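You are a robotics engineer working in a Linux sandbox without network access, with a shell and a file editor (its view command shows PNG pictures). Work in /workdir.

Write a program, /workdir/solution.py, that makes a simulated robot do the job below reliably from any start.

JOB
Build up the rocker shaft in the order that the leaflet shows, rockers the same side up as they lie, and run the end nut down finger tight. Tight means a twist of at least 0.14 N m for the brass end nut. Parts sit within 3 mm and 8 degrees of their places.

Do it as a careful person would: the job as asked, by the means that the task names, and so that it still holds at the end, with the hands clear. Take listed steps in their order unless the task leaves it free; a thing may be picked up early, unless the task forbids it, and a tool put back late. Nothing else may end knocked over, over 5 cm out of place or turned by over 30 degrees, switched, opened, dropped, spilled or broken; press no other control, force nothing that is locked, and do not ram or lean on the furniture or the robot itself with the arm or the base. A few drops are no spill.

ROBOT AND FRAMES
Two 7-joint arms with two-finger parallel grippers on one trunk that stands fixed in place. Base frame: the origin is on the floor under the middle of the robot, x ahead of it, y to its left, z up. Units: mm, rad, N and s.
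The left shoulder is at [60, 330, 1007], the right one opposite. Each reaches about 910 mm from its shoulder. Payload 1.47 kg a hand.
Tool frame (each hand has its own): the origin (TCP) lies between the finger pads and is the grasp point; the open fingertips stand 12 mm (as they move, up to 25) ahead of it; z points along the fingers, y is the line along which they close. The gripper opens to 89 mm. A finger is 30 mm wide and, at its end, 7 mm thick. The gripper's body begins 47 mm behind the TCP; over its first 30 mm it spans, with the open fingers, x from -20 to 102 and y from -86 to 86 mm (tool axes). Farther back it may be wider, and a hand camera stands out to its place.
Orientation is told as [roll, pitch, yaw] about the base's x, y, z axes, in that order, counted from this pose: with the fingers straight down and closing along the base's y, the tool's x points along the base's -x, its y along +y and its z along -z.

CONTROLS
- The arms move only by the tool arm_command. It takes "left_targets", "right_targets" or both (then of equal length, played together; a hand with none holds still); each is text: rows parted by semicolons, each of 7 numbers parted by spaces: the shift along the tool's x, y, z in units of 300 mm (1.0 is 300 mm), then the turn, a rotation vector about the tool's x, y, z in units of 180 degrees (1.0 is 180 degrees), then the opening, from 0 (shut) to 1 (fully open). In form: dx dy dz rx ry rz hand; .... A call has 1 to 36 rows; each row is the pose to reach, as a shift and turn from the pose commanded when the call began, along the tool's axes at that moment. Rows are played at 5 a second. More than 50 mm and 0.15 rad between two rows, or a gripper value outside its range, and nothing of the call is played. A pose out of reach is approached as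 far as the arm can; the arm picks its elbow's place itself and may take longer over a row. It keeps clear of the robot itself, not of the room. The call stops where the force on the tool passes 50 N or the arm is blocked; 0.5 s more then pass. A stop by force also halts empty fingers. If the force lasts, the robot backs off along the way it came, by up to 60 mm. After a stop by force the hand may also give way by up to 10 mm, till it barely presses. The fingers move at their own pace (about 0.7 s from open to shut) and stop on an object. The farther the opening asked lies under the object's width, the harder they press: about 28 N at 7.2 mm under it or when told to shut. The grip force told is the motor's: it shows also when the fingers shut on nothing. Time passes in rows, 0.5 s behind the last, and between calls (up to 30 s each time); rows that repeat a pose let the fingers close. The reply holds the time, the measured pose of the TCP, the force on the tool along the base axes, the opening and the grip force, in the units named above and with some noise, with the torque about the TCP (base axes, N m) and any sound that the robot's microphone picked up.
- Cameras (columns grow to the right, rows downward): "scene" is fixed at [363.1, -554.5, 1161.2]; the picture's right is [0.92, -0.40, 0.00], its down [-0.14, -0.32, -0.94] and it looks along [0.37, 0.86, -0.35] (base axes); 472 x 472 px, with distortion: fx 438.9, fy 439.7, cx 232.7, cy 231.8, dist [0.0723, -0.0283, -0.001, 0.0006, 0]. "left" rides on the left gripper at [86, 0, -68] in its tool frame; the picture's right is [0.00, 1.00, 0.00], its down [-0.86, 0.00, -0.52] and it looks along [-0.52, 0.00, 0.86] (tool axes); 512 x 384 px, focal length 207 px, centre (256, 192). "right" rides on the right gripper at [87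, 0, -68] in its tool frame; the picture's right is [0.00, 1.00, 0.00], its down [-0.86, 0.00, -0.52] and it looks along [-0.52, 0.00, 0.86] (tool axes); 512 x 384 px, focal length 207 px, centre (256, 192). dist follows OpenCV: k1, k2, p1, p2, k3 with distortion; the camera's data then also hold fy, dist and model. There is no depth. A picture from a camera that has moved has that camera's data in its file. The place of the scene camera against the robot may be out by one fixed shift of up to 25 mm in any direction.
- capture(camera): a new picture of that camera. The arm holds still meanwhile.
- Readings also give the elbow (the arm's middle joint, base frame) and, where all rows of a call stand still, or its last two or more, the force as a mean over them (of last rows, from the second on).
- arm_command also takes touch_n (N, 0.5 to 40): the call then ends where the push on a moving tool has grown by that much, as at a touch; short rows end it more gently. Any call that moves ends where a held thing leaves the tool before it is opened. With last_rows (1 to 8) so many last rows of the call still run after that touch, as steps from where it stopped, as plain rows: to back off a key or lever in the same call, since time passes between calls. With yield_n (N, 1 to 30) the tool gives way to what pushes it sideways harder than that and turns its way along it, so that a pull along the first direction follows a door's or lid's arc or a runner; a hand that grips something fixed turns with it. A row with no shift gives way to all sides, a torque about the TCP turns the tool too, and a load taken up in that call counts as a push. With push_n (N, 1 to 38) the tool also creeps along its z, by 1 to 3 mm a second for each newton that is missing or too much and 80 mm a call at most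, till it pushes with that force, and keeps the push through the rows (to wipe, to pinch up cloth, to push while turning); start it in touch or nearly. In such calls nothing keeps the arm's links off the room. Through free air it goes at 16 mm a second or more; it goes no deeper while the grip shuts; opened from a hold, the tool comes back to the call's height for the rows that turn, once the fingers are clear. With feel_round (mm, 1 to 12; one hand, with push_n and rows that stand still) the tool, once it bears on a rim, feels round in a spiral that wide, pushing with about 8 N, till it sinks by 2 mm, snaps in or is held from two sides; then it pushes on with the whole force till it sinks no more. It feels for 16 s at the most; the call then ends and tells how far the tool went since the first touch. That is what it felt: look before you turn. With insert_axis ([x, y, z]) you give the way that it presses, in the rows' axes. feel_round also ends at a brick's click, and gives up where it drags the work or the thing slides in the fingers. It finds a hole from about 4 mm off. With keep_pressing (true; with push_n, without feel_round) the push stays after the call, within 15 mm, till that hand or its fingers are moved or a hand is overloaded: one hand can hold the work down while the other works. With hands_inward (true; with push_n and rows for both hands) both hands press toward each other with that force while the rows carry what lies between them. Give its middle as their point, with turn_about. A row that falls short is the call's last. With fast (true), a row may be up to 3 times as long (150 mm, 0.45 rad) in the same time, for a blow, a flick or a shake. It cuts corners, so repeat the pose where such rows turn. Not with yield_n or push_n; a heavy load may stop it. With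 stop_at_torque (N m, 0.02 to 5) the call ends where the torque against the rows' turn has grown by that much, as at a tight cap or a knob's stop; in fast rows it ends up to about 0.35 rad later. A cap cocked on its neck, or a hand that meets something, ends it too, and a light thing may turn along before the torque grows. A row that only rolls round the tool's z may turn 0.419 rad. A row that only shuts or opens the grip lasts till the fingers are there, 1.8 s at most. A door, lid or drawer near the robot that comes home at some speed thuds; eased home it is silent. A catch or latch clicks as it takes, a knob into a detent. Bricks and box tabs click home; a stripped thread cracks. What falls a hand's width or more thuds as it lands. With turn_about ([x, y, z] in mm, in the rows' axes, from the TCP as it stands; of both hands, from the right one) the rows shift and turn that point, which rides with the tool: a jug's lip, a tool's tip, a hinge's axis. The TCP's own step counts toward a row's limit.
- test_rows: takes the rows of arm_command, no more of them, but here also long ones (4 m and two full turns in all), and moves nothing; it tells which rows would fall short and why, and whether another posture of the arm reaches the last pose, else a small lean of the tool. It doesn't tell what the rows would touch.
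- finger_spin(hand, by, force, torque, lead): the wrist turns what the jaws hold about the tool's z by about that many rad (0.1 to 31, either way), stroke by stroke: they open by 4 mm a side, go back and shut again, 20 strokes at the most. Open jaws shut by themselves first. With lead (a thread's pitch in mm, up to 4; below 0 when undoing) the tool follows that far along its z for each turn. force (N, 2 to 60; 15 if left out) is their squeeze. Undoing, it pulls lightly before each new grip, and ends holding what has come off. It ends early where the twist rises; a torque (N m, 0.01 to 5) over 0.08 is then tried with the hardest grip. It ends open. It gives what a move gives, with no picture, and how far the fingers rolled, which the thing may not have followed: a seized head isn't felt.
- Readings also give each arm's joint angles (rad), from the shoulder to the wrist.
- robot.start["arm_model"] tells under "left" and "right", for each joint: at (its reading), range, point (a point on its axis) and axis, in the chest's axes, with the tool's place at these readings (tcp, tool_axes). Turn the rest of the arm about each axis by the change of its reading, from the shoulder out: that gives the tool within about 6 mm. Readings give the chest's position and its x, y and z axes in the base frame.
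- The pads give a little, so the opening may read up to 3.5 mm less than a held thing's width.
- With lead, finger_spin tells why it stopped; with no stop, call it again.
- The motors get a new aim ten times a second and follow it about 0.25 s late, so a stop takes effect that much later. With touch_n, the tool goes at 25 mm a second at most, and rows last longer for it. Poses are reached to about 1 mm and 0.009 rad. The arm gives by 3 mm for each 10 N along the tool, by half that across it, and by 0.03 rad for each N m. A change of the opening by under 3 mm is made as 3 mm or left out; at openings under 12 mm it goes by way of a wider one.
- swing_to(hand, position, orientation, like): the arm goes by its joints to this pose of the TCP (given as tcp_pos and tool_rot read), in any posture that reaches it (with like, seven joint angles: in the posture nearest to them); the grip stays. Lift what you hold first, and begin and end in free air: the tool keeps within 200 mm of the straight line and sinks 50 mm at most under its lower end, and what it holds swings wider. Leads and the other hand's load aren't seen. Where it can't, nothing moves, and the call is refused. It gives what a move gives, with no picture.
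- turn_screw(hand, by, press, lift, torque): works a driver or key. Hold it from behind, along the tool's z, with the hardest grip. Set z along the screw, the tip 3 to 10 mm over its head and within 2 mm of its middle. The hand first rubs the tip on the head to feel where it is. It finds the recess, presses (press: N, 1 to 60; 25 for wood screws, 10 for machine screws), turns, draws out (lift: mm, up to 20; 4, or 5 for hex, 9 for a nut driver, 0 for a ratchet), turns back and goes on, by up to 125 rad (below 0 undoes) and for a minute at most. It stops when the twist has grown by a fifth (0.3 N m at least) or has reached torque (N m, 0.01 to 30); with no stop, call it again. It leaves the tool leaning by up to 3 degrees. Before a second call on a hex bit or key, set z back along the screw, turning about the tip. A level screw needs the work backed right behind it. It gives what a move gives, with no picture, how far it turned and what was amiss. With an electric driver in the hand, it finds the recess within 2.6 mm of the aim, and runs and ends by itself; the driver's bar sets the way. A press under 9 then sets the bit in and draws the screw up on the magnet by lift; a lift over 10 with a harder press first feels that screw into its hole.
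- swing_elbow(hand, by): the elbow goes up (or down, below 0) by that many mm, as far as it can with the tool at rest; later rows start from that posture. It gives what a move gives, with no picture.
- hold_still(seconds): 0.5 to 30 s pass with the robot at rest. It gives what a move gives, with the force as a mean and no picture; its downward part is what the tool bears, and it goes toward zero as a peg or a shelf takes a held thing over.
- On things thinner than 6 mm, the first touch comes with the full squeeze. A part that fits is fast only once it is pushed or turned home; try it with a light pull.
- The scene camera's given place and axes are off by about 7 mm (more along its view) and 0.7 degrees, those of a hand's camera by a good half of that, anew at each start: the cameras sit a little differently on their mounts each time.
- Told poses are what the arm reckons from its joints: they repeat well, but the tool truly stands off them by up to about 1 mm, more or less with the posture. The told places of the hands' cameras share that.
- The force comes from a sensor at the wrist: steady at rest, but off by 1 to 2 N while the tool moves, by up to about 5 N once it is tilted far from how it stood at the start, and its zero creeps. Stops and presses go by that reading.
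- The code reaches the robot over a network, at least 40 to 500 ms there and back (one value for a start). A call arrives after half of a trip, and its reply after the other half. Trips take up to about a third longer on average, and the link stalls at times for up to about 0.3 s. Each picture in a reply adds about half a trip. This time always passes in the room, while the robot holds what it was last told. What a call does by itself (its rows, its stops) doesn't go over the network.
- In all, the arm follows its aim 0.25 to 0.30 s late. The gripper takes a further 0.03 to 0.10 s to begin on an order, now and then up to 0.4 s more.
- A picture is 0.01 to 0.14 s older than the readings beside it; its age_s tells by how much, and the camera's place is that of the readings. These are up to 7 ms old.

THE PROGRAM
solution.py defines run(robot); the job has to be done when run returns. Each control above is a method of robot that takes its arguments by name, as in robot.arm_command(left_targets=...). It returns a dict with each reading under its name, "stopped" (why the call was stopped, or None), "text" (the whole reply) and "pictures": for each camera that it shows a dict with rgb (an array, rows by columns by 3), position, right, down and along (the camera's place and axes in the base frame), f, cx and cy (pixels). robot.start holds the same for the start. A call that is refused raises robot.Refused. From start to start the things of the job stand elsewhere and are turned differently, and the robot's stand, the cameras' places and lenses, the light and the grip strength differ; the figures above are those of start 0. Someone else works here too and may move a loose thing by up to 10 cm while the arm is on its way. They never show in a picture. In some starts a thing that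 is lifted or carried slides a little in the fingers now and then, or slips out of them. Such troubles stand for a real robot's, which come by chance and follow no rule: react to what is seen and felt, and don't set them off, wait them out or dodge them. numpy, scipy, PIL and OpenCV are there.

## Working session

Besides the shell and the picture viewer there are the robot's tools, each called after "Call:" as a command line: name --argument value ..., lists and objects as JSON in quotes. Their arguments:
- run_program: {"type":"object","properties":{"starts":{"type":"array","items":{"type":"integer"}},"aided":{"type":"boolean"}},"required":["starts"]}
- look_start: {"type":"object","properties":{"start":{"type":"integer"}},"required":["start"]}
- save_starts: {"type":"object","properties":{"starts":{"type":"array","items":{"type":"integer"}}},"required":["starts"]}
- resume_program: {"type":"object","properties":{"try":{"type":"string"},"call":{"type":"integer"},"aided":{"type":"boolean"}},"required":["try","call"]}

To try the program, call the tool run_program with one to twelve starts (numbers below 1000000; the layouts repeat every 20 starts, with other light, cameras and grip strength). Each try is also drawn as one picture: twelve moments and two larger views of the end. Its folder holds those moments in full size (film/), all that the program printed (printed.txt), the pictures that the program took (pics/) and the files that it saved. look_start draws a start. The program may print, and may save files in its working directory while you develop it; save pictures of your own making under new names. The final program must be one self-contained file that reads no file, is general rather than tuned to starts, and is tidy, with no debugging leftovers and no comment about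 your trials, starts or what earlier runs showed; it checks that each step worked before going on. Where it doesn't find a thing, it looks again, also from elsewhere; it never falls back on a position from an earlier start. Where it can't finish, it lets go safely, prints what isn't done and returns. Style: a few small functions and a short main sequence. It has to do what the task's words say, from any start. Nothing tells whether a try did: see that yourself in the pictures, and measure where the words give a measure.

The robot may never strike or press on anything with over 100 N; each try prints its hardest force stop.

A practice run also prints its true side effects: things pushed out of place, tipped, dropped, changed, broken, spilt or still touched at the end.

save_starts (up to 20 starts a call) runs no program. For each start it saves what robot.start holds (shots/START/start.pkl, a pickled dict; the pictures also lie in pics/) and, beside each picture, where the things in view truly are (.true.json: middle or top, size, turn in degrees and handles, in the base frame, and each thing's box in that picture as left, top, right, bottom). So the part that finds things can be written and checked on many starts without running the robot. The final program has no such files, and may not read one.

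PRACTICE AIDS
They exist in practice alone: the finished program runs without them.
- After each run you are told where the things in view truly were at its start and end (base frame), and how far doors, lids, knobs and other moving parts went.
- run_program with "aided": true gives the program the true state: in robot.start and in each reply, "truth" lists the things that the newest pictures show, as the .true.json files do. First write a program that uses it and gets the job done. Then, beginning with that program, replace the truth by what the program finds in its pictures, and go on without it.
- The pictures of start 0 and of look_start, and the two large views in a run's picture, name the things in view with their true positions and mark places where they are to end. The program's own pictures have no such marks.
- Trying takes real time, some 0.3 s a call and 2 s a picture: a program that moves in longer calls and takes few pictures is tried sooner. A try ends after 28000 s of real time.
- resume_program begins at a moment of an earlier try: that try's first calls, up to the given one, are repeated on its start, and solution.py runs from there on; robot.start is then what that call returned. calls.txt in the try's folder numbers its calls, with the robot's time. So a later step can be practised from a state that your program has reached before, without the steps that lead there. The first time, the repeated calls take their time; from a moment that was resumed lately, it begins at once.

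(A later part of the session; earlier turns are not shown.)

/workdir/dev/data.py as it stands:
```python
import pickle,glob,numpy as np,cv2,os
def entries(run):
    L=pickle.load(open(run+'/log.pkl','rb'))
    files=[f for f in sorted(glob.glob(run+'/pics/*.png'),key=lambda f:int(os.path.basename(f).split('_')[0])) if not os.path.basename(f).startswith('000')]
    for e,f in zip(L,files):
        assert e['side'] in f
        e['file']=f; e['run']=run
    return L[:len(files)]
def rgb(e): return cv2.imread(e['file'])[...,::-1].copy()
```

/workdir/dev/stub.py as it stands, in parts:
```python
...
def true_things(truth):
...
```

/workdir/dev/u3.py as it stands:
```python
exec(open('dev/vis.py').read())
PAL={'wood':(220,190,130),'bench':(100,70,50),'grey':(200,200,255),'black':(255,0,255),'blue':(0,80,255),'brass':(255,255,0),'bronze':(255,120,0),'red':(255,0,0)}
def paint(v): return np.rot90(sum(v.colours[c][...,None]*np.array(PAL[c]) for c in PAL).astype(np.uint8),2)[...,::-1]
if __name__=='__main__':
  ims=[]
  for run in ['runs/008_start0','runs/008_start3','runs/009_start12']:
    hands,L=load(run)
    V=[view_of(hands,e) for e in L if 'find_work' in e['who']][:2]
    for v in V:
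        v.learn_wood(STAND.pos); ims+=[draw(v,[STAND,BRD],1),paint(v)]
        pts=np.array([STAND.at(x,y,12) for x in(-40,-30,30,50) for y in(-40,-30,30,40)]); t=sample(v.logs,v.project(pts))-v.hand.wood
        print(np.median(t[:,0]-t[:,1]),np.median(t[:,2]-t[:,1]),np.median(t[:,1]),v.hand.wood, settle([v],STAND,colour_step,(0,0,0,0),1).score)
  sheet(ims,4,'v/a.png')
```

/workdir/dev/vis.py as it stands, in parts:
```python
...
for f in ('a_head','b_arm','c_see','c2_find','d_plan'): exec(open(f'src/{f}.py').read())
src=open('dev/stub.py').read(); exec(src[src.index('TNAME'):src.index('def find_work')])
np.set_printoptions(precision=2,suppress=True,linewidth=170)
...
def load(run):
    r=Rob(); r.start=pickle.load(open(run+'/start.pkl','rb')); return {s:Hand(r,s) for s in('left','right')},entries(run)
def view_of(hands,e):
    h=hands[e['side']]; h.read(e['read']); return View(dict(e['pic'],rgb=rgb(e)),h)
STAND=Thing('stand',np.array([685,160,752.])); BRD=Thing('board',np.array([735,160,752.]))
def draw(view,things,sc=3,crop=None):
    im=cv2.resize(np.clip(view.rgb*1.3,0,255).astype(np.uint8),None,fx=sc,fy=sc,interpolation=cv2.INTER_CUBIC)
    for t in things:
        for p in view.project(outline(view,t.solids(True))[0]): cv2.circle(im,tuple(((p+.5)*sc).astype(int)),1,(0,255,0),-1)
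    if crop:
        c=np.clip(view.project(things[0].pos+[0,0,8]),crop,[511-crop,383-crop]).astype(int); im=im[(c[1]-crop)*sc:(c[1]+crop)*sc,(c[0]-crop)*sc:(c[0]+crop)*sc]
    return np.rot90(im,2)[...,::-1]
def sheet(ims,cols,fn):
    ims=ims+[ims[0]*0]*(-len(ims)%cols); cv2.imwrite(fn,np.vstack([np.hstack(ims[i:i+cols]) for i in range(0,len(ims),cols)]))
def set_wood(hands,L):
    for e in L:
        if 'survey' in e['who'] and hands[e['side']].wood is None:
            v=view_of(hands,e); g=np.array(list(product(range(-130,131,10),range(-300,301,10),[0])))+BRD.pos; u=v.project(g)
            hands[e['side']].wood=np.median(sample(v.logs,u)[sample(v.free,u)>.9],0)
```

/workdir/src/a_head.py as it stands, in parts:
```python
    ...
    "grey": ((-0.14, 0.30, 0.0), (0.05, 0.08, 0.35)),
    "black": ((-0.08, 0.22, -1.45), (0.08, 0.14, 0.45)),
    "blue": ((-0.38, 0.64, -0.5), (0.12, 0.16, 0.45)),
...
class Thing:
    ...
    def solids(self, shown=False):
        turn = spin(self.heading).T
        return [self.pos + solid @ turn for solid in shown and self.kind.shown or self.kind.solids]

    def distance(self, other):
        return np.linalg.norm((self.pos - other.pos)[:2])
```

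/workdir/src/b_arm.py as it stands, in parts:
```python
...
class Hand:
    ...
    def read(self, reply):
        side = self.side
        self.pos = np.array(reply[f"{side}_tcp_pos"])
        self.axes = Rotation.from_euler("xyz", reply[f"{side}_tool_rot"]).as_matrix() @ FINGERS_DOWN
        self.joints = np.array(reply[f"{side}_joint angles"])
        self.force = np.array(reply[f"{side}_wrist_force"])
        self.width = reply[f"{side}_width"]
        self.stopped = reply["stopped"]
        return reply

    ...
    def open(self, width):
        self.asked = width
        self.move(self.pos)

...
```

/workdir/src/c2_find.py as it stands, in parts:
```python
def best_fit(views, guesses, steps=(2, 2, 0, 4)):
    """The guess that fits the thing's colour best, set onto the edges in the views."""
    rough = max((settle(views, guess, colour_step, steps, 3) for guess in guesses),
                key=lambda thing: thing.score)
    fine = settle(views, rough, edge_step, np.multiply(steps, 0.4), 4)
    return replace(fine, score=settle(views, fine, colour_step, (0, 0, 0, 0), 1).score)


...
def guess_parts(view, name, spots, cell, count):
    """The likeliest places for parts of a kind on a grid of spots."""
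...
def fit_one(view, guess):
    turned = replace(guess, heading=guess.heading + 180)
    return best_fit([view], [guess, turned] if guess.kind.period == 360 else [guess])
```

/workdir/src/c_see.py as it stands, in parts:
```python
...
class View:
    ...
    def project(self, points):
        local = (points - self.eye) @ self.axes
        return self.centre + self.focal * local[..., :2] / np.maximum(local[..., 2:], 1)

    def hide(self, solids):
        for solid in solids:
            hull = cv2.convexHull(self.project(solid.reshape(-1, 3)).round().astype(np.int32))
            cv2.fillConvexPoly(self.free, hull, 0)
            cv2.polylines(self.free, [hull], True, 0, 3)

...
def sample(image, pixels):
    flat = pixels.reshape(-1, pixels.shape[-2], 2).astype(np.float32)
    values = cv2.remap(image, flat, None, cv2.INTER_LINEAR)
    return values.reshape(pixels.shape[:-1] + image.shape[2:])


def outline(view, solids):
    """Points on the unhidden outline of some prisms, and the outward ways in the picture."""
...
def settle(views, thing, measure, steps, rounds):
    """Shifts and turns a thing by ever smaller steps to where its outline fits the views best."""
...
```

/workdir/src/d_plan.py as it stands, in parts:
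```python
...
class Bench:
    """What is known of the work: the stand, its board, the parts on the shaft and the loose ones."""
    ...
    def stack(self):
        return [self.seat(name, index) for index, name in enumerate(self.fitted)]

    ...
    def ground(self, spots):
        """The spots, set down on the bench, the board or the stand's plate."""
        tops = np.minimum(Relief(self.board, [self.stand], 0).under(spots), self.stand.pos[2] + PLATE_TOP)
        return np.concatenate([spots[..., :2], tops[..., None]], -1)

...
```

View /workdir/v/a.png

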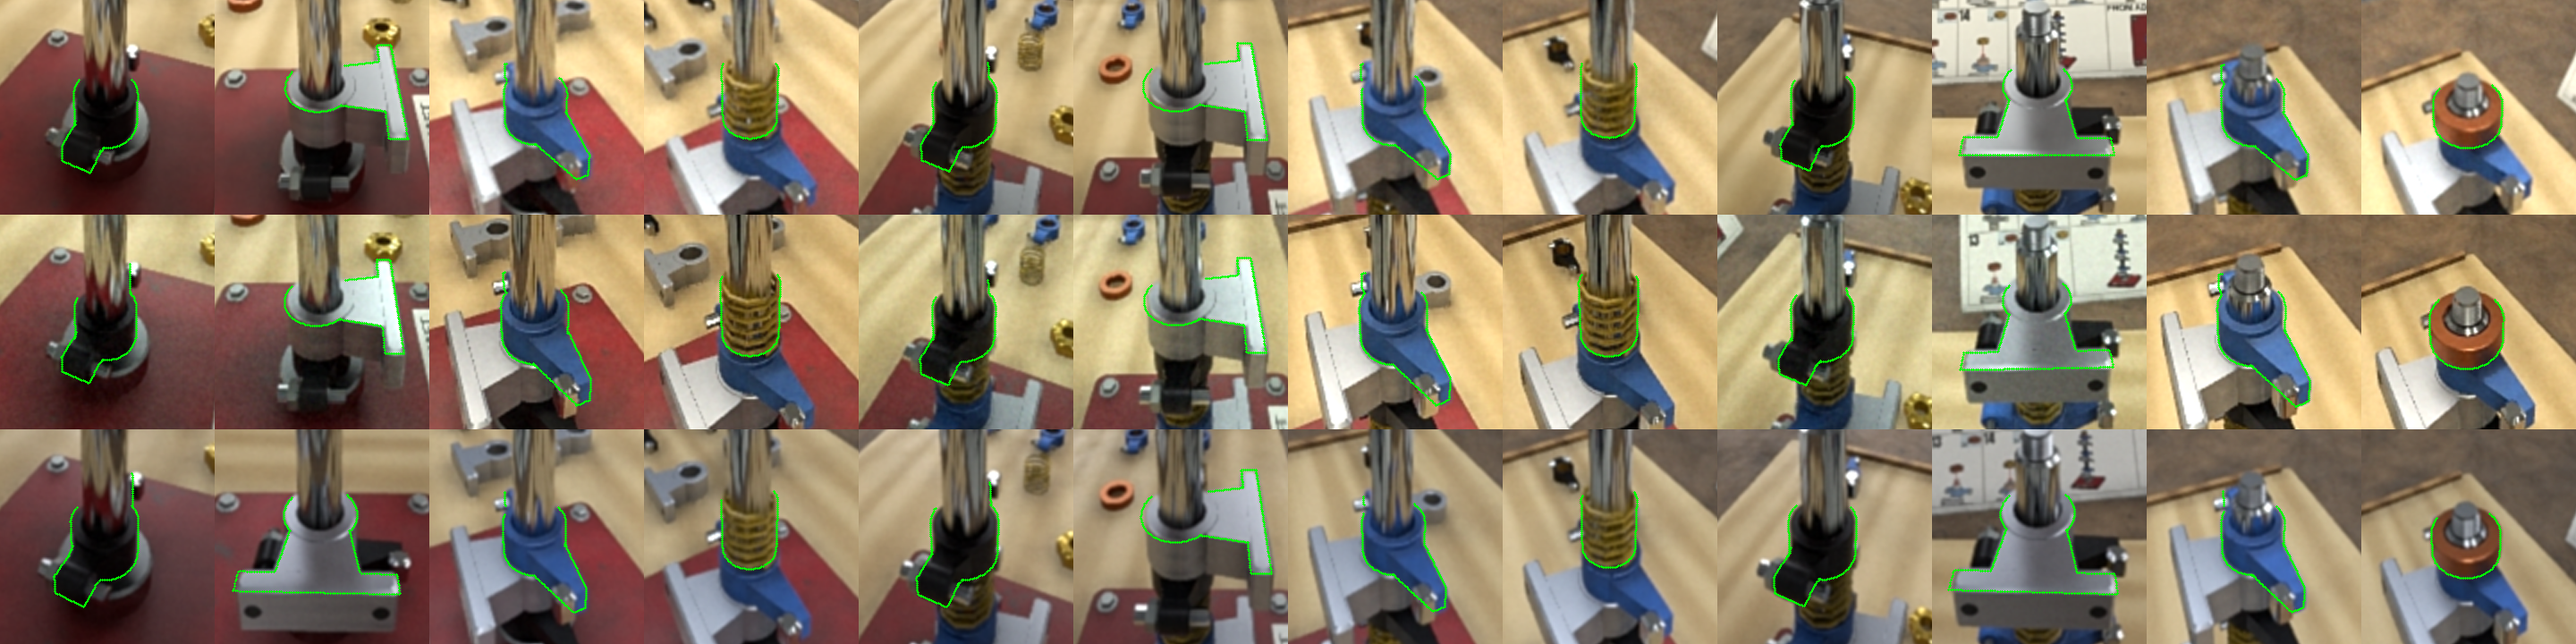

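```bash
cd /workdir; cat > dev/u6.py <<'EOF'
exec(open('dev/u3.py').read().split("if __name__")[0])
ims=[]
for run in sys.argv[1:]:
    hands,L=load(run); set_wood(hands,L); k=0
    for e in L:
        t=e['things'].get('part') or e['things'].get('seat')
        if t and t[0]=='black rocker' and k<4:
            k+=1; v=view_of(hands,e); T=Thing(*t); c=np.clip(v.project(T.pos+[0,0,8]),60,[451,323]).astype(int)
            ims.append(draw(v,[T],2,60)); p=np.rot90(paint(v),2)[c[1]-60:c[1]+60,c[0]-60:c[0]+60]; ims.append(np.rot90(cv2.resize(p,None,fx=2,fy=2,interpolation=0),2))
            pts,ways=outline(v,T.solids(True)); x=sample(v.logs,v.project(pts)-2.5*ways)-v.hand.wood; x[:,::2]-=x[:,1:2]
            print(e['who'][-8:],np.percentile(x[:,[0,2,1]],[10,50,90],axis=0).T.ravel())
sheet(ims,8,'v/a.png')
EOF
python dev/u6.py runs/008_start0 runs/008_start3 runs/009_start8
```

```text
>pick_up [-0.13 -0.02  0.05 -0.06  0.03  0.23 -2.22 -1.12 -0.31]
>inspect [-0.12  0.03  0.34  0.1   0.22  0.26 -2.6  -1.69 -0.49]
>pick_up [-0.14 -0.01  0.07 -0.14  0.02  0.24 -2.21 -1.17 -0.6 ]
>inspect [-0.12 -0.01  0.06 -0.05  0.04  0.21 -1.87 -1.16 -0.38]
>pick_up [-0.13 -0.05  0.07 -0.09  0.13  0.27 -1.88 -0.92 -0.5 ]
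>inspect [-0.11  0.03  0.67  0.1   0.25  0.31 -2.44 -1.4  -0.26]
>pick_up [-0.14 -0.04  0.08 -0.14  0.09  0.28 -1.92 -1.23 -0.77]
>inspect [-0.12 -0.01  0.07 -0.05  0.06  0.23 -1.74 -1.11 -0.25]
>pick_up [-0.14 -0.06  0.05 -0.11  0.11  0.23 -2.12 -1.22 -0.57]
inspect [-0.12  0.04  0.57  0.08  0.23  0.27 -2.48 -1.54 -0.62]
>pick_up [-0.14 -0.05  0.06 -0.11  0.11  0.24 -2.05 -1.28 -0.49]
inspect [-0.12 -0.03  0.05 -0.03  0.07  0.22 -1.7  -0.97 -0.24]
```

View /workdir/v/a.png

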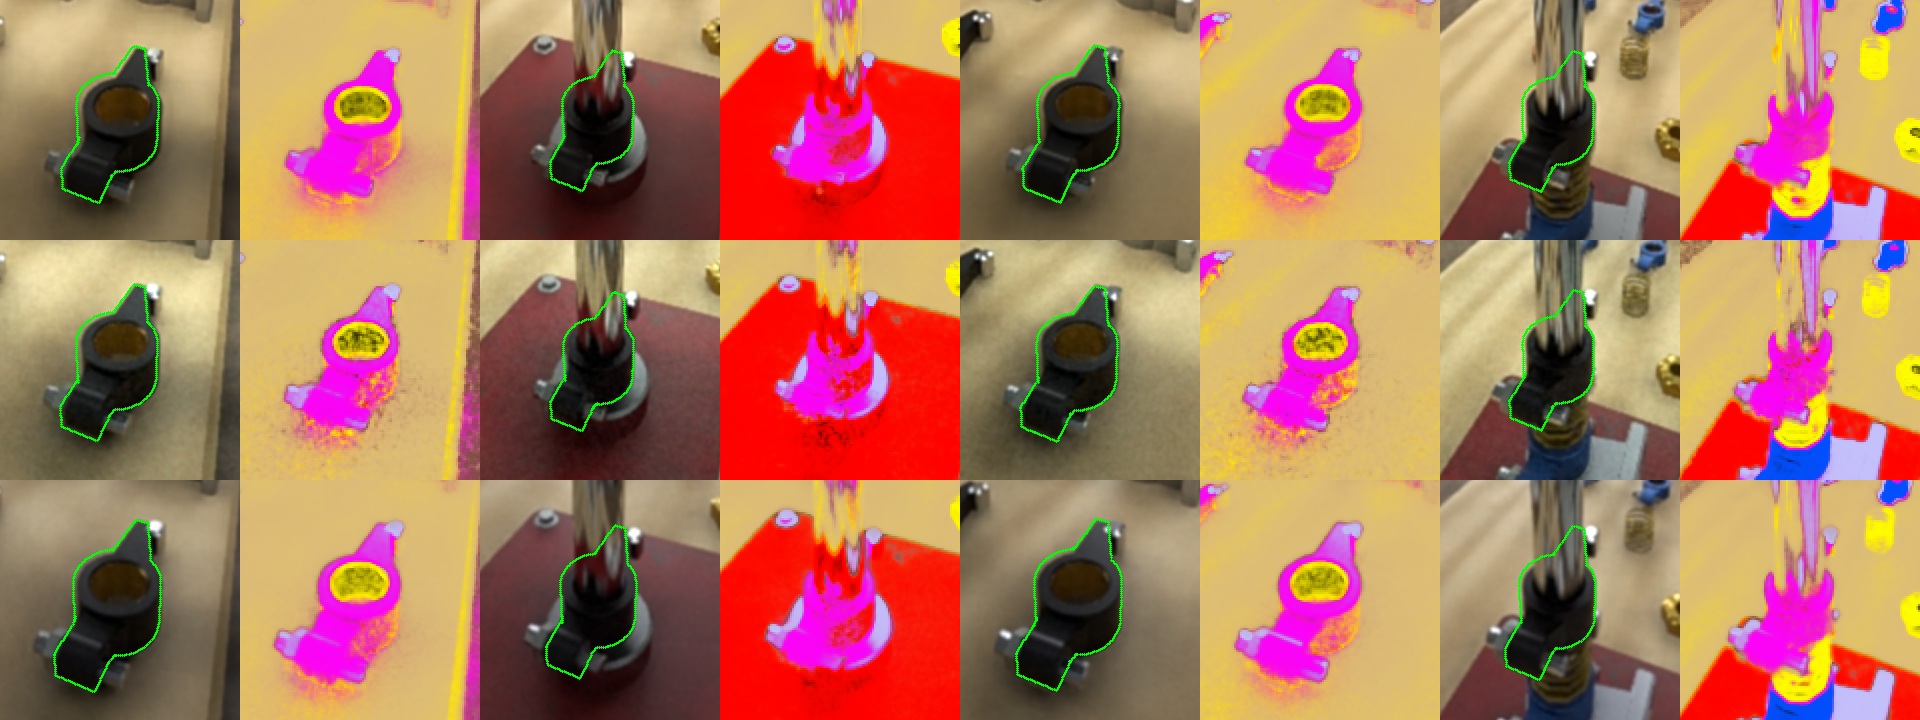

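```bash
cd /workdir; cat > dev/u7.py <<'EOF'
exec(open('dev/vis.py').read())
D=[]
for run in ['runs/008_start0','runs/008_start3','runs/009_start8']:
    hands,L=load(run); set_wood(hands,L)
    for e in L:
        T=[t for t in true_things(e['truth']) if t.name=='black rocker']
        t=e['things'].get('part') or e['things'].get('seat')
        if t and t[0]=='black rocker' and ('pick' in e['who'] or 'inspect' in e['who']):
            v=view_of(hands,e); D.append((e['who'][-7:],v,best_fit([v],[Thing(*t)]),e))
        elif 'survey' in e['who'] and e['n']<70:
            v=view_of(hands,e); D.append(('survey',v,[best_fit([v],[t]) for t in T if t.distance(STAND)>20 and e['side']=='left'],e))
b=Bench(list(hands.values()),STAND,BRD)
grid = np.dstack(np.meshgrid(np.arange(-250, 191, 2.0), np.arange(-430, 431, 2.0), 0.0)); spots=b.ground(BRD.pos+grid)
for par in [COLOURS['black'],((-0.06,0.16,-1.6),(0.09,0.14,0.55)),((-0.08,0.2,-1.8),(0.1,0.2,0.6)),((-0.08,0.2,-2.0),(0.14,0.25,0.6)),((-0.08,0.2,-2.0),(0.14,0.25,0.8)),((-0.1,0.2,-1.7),(0.12,0.2,0.45))]:
    COLOURS['black']=par; S={'pick_up':[],'inspect':[],'survey':[],'false':[],'tsurvey':[],'tfalse':[],'tpick':[]}
    for who,v,t,e in D:
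        v.__dict__.pop('colours',None)
        if who=='survey':
            S[who]+=[settle([v],x,colour_step,(0,0,0,0),1).score for x in t]
            b.fitted=e['fitted']; v.hide(s for x in b.stack() for s in x.solids()); v.hide(STAND.solids()[1:])
            for g in guess_parts(v,'black rocker',spots,2.0,5):
                if (g.pos[1]>160)!=(e['side']=='left'): continue
                if all(g.distance(x)>15 for x in t): S['false'].append(fit_one(v,g).score); S['tfalse'].append(g.score)
                else: S['tsurvey'].append(g.score)
        else:
            S[who].append(settle([v],t,colour_step,(0,0,0,0),1).score)
            if who=='pick_up': S['tpick'].append(next(guess_parts(v,'black rocker',t.pos+np.dstack(np.meshgrid(np.arange(-50,51,2.),np.arange(-50,51,2.),0.)),2.0,1)).score)
    print(par,' '.join('%s %.2f/%.2f'%(k,np.max(x) if 'false' in k else np.min(x),np.median(x)) for k,x in S.items()))
EOF
python dev/u7.py
```

```text
((-0.08, 0.22, -1.45), (0.08, 0.14, 0.45)) pick_up 0.22/0.27 inspect 0.23/0.24 survey 0.38/0.51 false 0.25/0.13 tsurvey 0.35/0.47 tfalse 0.47/0.32 tpick 0.36/0.42
((-0.06, 0.16, -1.6), (0.09, 0.14, 0.55)) pick_up 0.25/0.30 inspect 0.26/0.28 survey 0.43/0.52 false 0.21/0.15 tsurvey 0.35/0.48 tfalse 0.46/0.31 tpick 0.38/0.43
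((-0.08, 0.2, -1.8), (0.1, 0.2, 0.6)) pick_up 0.27/0.32 inspect 0.26/0.28 survey 0.45/0.52 false 0.23/0.14 tsurvey 0.34/0.47 tfalse 0.47/0.32 tpick 0.40/0.44
((-0.08, 0.2, -2.0), (0.14, 0.25, 0.6)) pick_up 0.29/0.34 inspect 0.26/0.30 survey 0.41/0.52 false 0.24/0.17 tsurvey 0.30/0.44 tfalse 0.51/0.34 tpick 0.40/0.47
((-0.08, 0.2, -2.0), (0.14, 0.25, 0.8)) pick_up 0.30/0.35 inspect 0.27/0.30 survey 0.46/0.52 false 0.21/0.15 tsurvey 0.36/0.48 tfalse 0.41/0.29 tpick 0.42/0.46
((-0.1, 0.2, -1.7), (0.12, 0.2, 0.45)) pick_up 0.26/0.31 inspect 0.25/0.28 survey 0.41/0.53 false 0.26/0.17 tsurvey 0.30/0.45 tfalse 0.54/0.37 tpick 0.39/0.45
```

```bash
cd /workdir; sed -i 's/"black": ((-0.08, 0.22, -1.45), (0.08, 0.14, 0.45))/"black": ((-0.08, 0.2, -2.0), (0.14, 0.25, 0.8))/' src/a_head.py
cat > dev/u8.py <<'EOF'
exec(open('dev/vis.py').read())
for run in ['runs/008_start0','runs/008_start3','runs/009_start8']:
    hands,L=load(run); set_wood(hands,L); print(run)
    def views(f):
        out=[]
        for s in('left','right'):
            out+=[view_of(hands,e) for e in L if f(e) and e['side']==s][:1]
        return out
    R=views(lambda e:'find_work' in e['who']); S=views(lambda e:'survey' in e['who'] and abs(e['read'][e['side']+'_tcp_pos'][0]-660)<5); I=views(lambda e:'inspect' in e['who'])
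    for tag,V in(('rest',R),('surv',S),('rest+surv',R+S),('insp',I),('inspL',I[:1]),('inspR',I[1:]),('surv+insp',S+I)):
        for v in V: v.hide(STAND.solids()[1:])
        f=best_fit(V,[replace(STAND,pos=STAND.pos+[3,-2,-3])],(2,2,2,1)); print('  ',tag,f.pos-STAND.pos,'%.2f %.2f'%(f.heading,f.score))
EOF
python dev/u8.py
```

```text
runs/008_start0
   rest [ 7.   0.  -3.9] 0.45 0.47
   surv [-0.4  3.3  1. ] 0.40 0.35
   rest+surv [0.  1.2 1. ] 0.40 0.36
   insp [1.1 1.  0. ] -0.75 0.47
   inspL [-0.5 -0.7 -1.4] 0.20 0.57
   inspR [ 1.7  1.4 -0.5] -0.10 0.60
   surv+insp [-0.6  2.2 -0.1] 0.80 0.39
runs/008_start3
   rest [ 0.1 -0.8  0.7] 0.75 0.27
   surv [-1.9 -2.5 -2.7] 0.10 0.36
   rest+surv [-1.9 -2.  -0.8] 0.05 0.30
   insp [-0.8 -1.2 -0.5] 0.05 0.59
   inspL [-0.8 -1.8 -0.7] 0.20 0.56
   inspR [-0.5  0.2 -1.3] 0.50 0.66
   surv+insp [-0.9 -0.5 -0.6] 0.05 0.47
runs/009_start8
   rest [-1.8 -0.2  0. ] 0.10 0.38
   surv [1.7 2.  1. ] 0.15 0.34
   rest+surv [1.5 1.4 1. ] 0.85 0.37
   insp [ 0.6  0.5 -0.6] -1.80 0.43
   inspL [-0.8  0.3 -1.3] -0.30 0.48
   inspR [ 1.6 -0.   1. ] -0.35 0.64
   surv+insp [ 1.9  1.6 -0.1] 0.00 0.35
```

```bash
cd /workdir; grep -l "left the tool" runs/*/printed.txt runs/*/calls.txt; for f in $(grep -l "left the tool" runs/*/printed.txt); do echo $f; grep -B3 -A2 "left the tool" $f | cut -c1-220; done | head -70
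```

```text
runs/004_start12/printed.txt
runs/006_start3/printed.txt
runs/007_start12/printed.txt
runs/007_start3/printed.txt
runs/004_start12/printed.txt
grip 27.5 27.5
left go [619.  423.3 832.5] -> [618.1 424.  831.9] err 1.3 0.003 F [-0.2 -0.1 -0.7] w 27.5 q [-0.227  0.59  -0.216  1.724  0.895  1.178  0.89 ] None
left go [661.6 224.4 880.5] -> [661.6 224.3 879.9] err 0.6 0.004 F [ 0.3  0.4 -0.9] w 27.2 q [ 0.075  0.452 -0.093  1.827  0.984  0.871  1.251] None
left go [ 661.6  224.4 1052.5] -> [ 661.3  225.  1050.8] err 1.8 0.003 F [-0.1  0.2  0.4] w 20.0 q [ 0.08   0.265 -0.14   1.634  0.784  1.145  1.564] stopped in row 5 (left hand): the held thing left the tool; the comman
left go [ 682.1  168.  1050.5] -> [ 682.3  167.2 1050.8] err 0.9 0.004 F [ 0.  -0.1  0.1] w 20.0 q [ 0.148  0.34  -0.101  1.539  0.77   1.089  1.663] None
left go [ 682.1  168.  1049.5] -> [ 682.   168.9 1049.4] err 0.9 0.007 F [0.3 0.1 0.1] w 20.0 q [ 0.15   0.335 -0.103  1.553  0.773  1.077  1.665] None
runs/006_start3/printed.txt
CYCLE 5 blue inlet rocker t 88.6 w 27.6 22.0
right go [ 619.3 -110.8  822.2] -> [ 619.4 -111.7  822.4] err 1.0 0.005 F [-0.8  0.4 -1.1] w 27.6 q [-0.168  0.529  0.461  1.979  0.902  0.482  1.311] None
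right go [ 619.3 -110.8  862.2] -> [ 619.2 -110.2  862.6] err 0.7 0.003 F [-0.6  1.  -0.9] w 27.6 q [-0.161  0.436  0.445  1.986  0.871  0.546  1.389] None
right go [ 619.3 -110.8  922.2] -> [ 618.8 -110.6  921.5] err 0.9 0.003 F [-0.7  1.1  0.1] w 0.0 q [-0.154  0.318  0.417  1.967  0.81   0.658  1.508] stopped in row 2 (right hand): the held thing left the tool; the comma
  SLIDE at [0, 0, 140] dt 3.0 [   1.4   -3.1 -139.9] tilt 0 yaw -75.0 w 0.0 stopped in row 2 (right hand): the held thing left the tool; ['heard: thud']
  DROPPED from [ 619.1 -110.4  921.9] rests [626.0, -108.0, 760.0] -75.0 0
right go [ 619.1 -110.4  921.9] -> [ 619.2 -110.4  922. ] err 0.1 0.006 F [-0.5  0.6 -0.4] w 45.2 q [-0.15   0.318  0.415  1.963  0.798  0.658  1.518] None
--
CYCLE 13 blue inlet rocker t 247.9 w 27.6 21.4
right go [ 767.3 -110.8  822.2] -> [ 767.1 -110.1  822.3] err 0.7 0.008 F [-1.2  0.6 -0.6] w 27.6 q [-0.002  0.946  0.267  1.243  0.618  0.749  1.588] None
  SLIDE at [0, 0, 40] dt 1.0 [  1.8   4.1 -30.8] tilt 20 yaw -84.0 w 27.6  []
right go [ 767.3 -110.8  862.2] -> [ 766.9 -109.6  832.5] err 29.7 0.005 F [-0.9  1.  -0.4] w 0.0 q [0.    0.925 0.262 1.25  0.616 0.756 1.607] stopped in row 1 (right hand): the held thing left the tool; the commanded p
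  SLIDE at [0, 0, 80] dt 1.8 [ -9.   -3.1 -20.2] tilt 0 yaw -100.0 w 0.0 stopped in row 1 (right hand): the held thing left the tool; []
  DROPPED from [ 766.9 -109.6  832.5] rests [767.0, -115.0, 760.0] -100.0 0
right go [ 766.9 -109.6  832.5] -> [ 766.9 -109.6  832.5] err 0.0 0.006 F [-1.   1.3 -0.1] w 45.2 q [0.    0.925 0.264 1.251 0.618 0.754 1.606] None
runs/007_start12/printed.txt
right go [ 620.3 -109.8  782.2] -> [ 620.8 -109.5  782.7] err 0.8 0.004 F [-0.4 -0.1 -0.1] w 45.2 q [-0.161  0.634  0.466  1.948  0.939  0.431  1.21 ] None
right go [ 620.3 -109.8  782.2] -> [ 620.1 -110.5  781.7] err 0.9 0.003 F [-0.9 -0.2  0.5] w 27.2 q [-0.162  0.634  0.466  1.951  0.941  0.431  1.208] None
CYCLE 11 blue inlet rocker t 224.0 w 27.2 27.4
right go [ 620.3 -109.8  817.2] -> [ 620.3 -109.7  817.5] err 0.3 0.006 F [-0.4 -0.3  0.1] w 0.0 q [-0.143  0.543  0.438  1.963  0.897  0.494  1.3  ] stopped in row 1 (right hand): the held thing left the tool; the comma
  SLIDE at [0, 0, 35] dt 1.2 [  3.6  -0.8 -35.8] tilt 0 yaw -79.0 w 0.0 stopped in row 1 (right hand): the held thing left the tool; []
  DROPPED from [ 620.4 -109.7  817.5] rests [625.0, -106.0, 760.0] -79.0 0
right go [ 620.4 -109.7  817.5] -> [ 620.3 -109.7  817.4] err 0.1 0.004 F [-0.6 -0.3 -0.2] w 45.2 q [-0.152  0.545  0.447  1.965  0.909  0.49   1.283] None
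--
right go [659.2 -28.4 817.2] -> [659.3 -29.  817.3] err 0.6 0.007 F [-0.7 -0.2 -0.6] w 27.2 q [0.066 0.672 0.408 1.792 0.85  0.298 1.576] None
right go [ 689.2 -108.4  817.2] -> [ 688.7 -107.1  818.1] err 1.6 0.007 F [-0.6 -0.5 -1. ] w 27.2 q [-0.068  0.679  0.382  1.756  0.841  0.428  1.48 ] None
right go [ 689.2 -108.4  932.2] -> [ 689.2 -109.2  931.4] err 1.2 0.006 F [-0.6 -0.6 -0.8] w 27.2 q [-0.024  0.469  0.291  1.728  0.721  0.635  1.712] None
right go [ 689.2 -108.4 1052.2] -> [ 689.  -107.2 1052.3] err 1.2 0.009 F [-0.4 -0.3 -0.1] w 0.0 q [0.002 0.342 0.241 1.578 0.609 0.859 1.925] stopped in row 4 (right hand): the held thing left the tool; the commanded po
  SLIDE at [0, 0, 270] dt 8.3 [  -0.9  -14.  -269.9] tilt 0 yaw -62.0 w 0.0 stopped in row 4 (right hand): the held thing left the tool; ['heard: thud']
  DROPPED from [ 689.  -107.2 1052.3] rests [704.0, -114.0, 760.0] -62.0 0
right go [ 689.  -107.2 1052.3] -> [ 689.1 -107.2 1052.3] err 0.1 0.002 F [-0.5 -0.6  0.1] w 44.5 q [-0.002  0.346  0.243  1.573  0.611  0.864  1.915] None
--
right go [594.4 -28.2 817.2] -> [593.7 -28.4 817.9] err 1.1 0.005 F [-0.7 -0.3 -0.8] w 27.2 q [-0.03   0.578  0.473  1.927  0.841  0.483  1.337] None
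right go [ 624.4 -108.2  817.2] -> [ 623.8 -107.5  818.4] err 1.5 0.004 F [-0.7  0.1 -0.9] w 27.2 q [-0.143  0.583  0.412  1.881  0.799  0.62   1.262] None
right go [ 624.4 -108.2  932.2] -> [ 624.2 -109.8  931.6] err 1.8 0.005 F [-0.7 -0.3 -0.9] w 27.2 q [-0.147  0.372  0.379  1.847  0.738  0.826  1.442] None
right go [ 624.4 -108.2 1052.2] -> [ 625.2 -108.6 1023.6] err 28.6 0.007 F [-0.8 -0.4  0.7] w 0.0 q [-0.143  0.271  0.358  1.728  0.677  1.002  1.593] stopped in row 4 (right hand): the held thing left the tool; the comm
  SLIDE at [0, 0, 270] dt 9.1 [   1.4   -3.8 -242. ] tilt 0 yaw -62.0 w 0.0 stopped in row 4 (right hand): the held thing left the tool; ['heard: thud']
  DROPPED from [ 625.5 -108.5 1023.7] rests [633.0, -107.0, 760.0] -62.0 0
right go [ 625.5 -108.5 1023.7] -> [ 625.5 -108.6 1023.7] err 0.1 0.006 F [-0.5 -0.3  0.2] w 44.8 q [-0.145  0.274  0.358  1.723  0.677  1.005  1.592] None
--
right go [ 630.8 -108.8  862.2] -> [ 631.3 -109.3  862.9] err 1.0 0.004 F [-0.3 -0.5 -0.8] w 27.2 q [-0.18   0.62   0.419  1.676  0.583  0.93   1.262] None
right go [ 630.8 -108.8  922.2] -> [ 630.9 -108.6  922. ] err 0.3 0.008 F [-0.3 -0.5 -0.8] w 27.2 q [-0.183  0.529  0.417  1.639  0.579  1.033  1.34 ] None
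right go [ 630.8 -108.8  982.2] -> [ 630.9 -108.5  983.3] err 1.1 0.001 F [-0.6 -0.4 -0.8] w 27.2 q [-0.187  0.468  0.414  1.553  0.565  1.161  1.414] None
right go [ 630.8 -108.8 1052.2] -> [ 631.  -109.1 1051.4] err 0.9 0.003 F [-0.4 -0.4 -0.3] w 0.0 q [-0.182  0.433  0.408  1.417  0.548  1.304  1.51 ] stopped in row 2 (right hand): the held thing left the tool; the comma
  SLIDE at [0, 0, 270] dt 6.9 [  -0.    -5.9 -269.1] tilt 0 yaw -44.0 w 0.0 stopped in row 2 (right hand): the held thing left the tool; ['heard: thud']
  DROPPED from [ 630.8 -108.7 1052. ] rests [640.0, -106.0, 760.0] -44.0 0
right go [ 630.8 -108.7 1052. ] -> [ 630.7 -108.7 1052. ] err 0.1 0.001 F [-0.5 -0.3  0. ] w 44.8 q [-0.183  0.435  0.41   1.415  0.548  1.304  1.508] None
runs/007_start3/printed.txt
right go [ 763.4  -15.8 1052.2] -> [ 762.9  -15.4 1052.9] err 1.0 0.002 F [-0.4  0.3  0.2] w 32.0 q [0.188 0.946 0.213 0.618 0.438 1.229 2.039] None
right go [ 763.4   34.2 1052.2] -> [ 762.5    8.8 1051.1] err 25.4 0.005 F [-0.8  0.5  0.3] w 32.0 q [0.243 1.093 0.253 0.365 0.361 1.3   2.121] None
right go [763.4 -15.8 932.2] -> [763.1 -16.1 932.8] err 0.8 0.004 F [-0.4  0.8  0.4] w 32.0 q [0.218 0.899 0.119 1.005 0.62  0.949 1.815] None
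right go [763.4 -15.8 812.2] -> [764.1 -15.9 850.6] err 38.4 0.007 F [-1.2  0.6  0.3] w 0.0 q [0.208 0.991 0.152 1.072 0.667 0.81  1.695] stopped in row 3 (right hand): the held thing left the tool; the commanded pose is
  SLIDE at [0, 0, 30] dt 9.4 [ -1.7   1.6 -67.8] tilt 0 yaw -86.0 w 0.0 stopped in row 3 (right hand): the held thing left the tool; ['heard: thud']
  DROPPED from [764.  -15.9 850.5] rests [764.0, -11.0, 757.0] -86.0 0
right go [764.  -15.9 850.5] -> [764.1 -16.  850.5] err 0.1 0.004 F [-0.7  0.9  0.4] w 44.8 q [0.209 0.993 0.15  1.068 0.665 0.813 1.7  ] None
```

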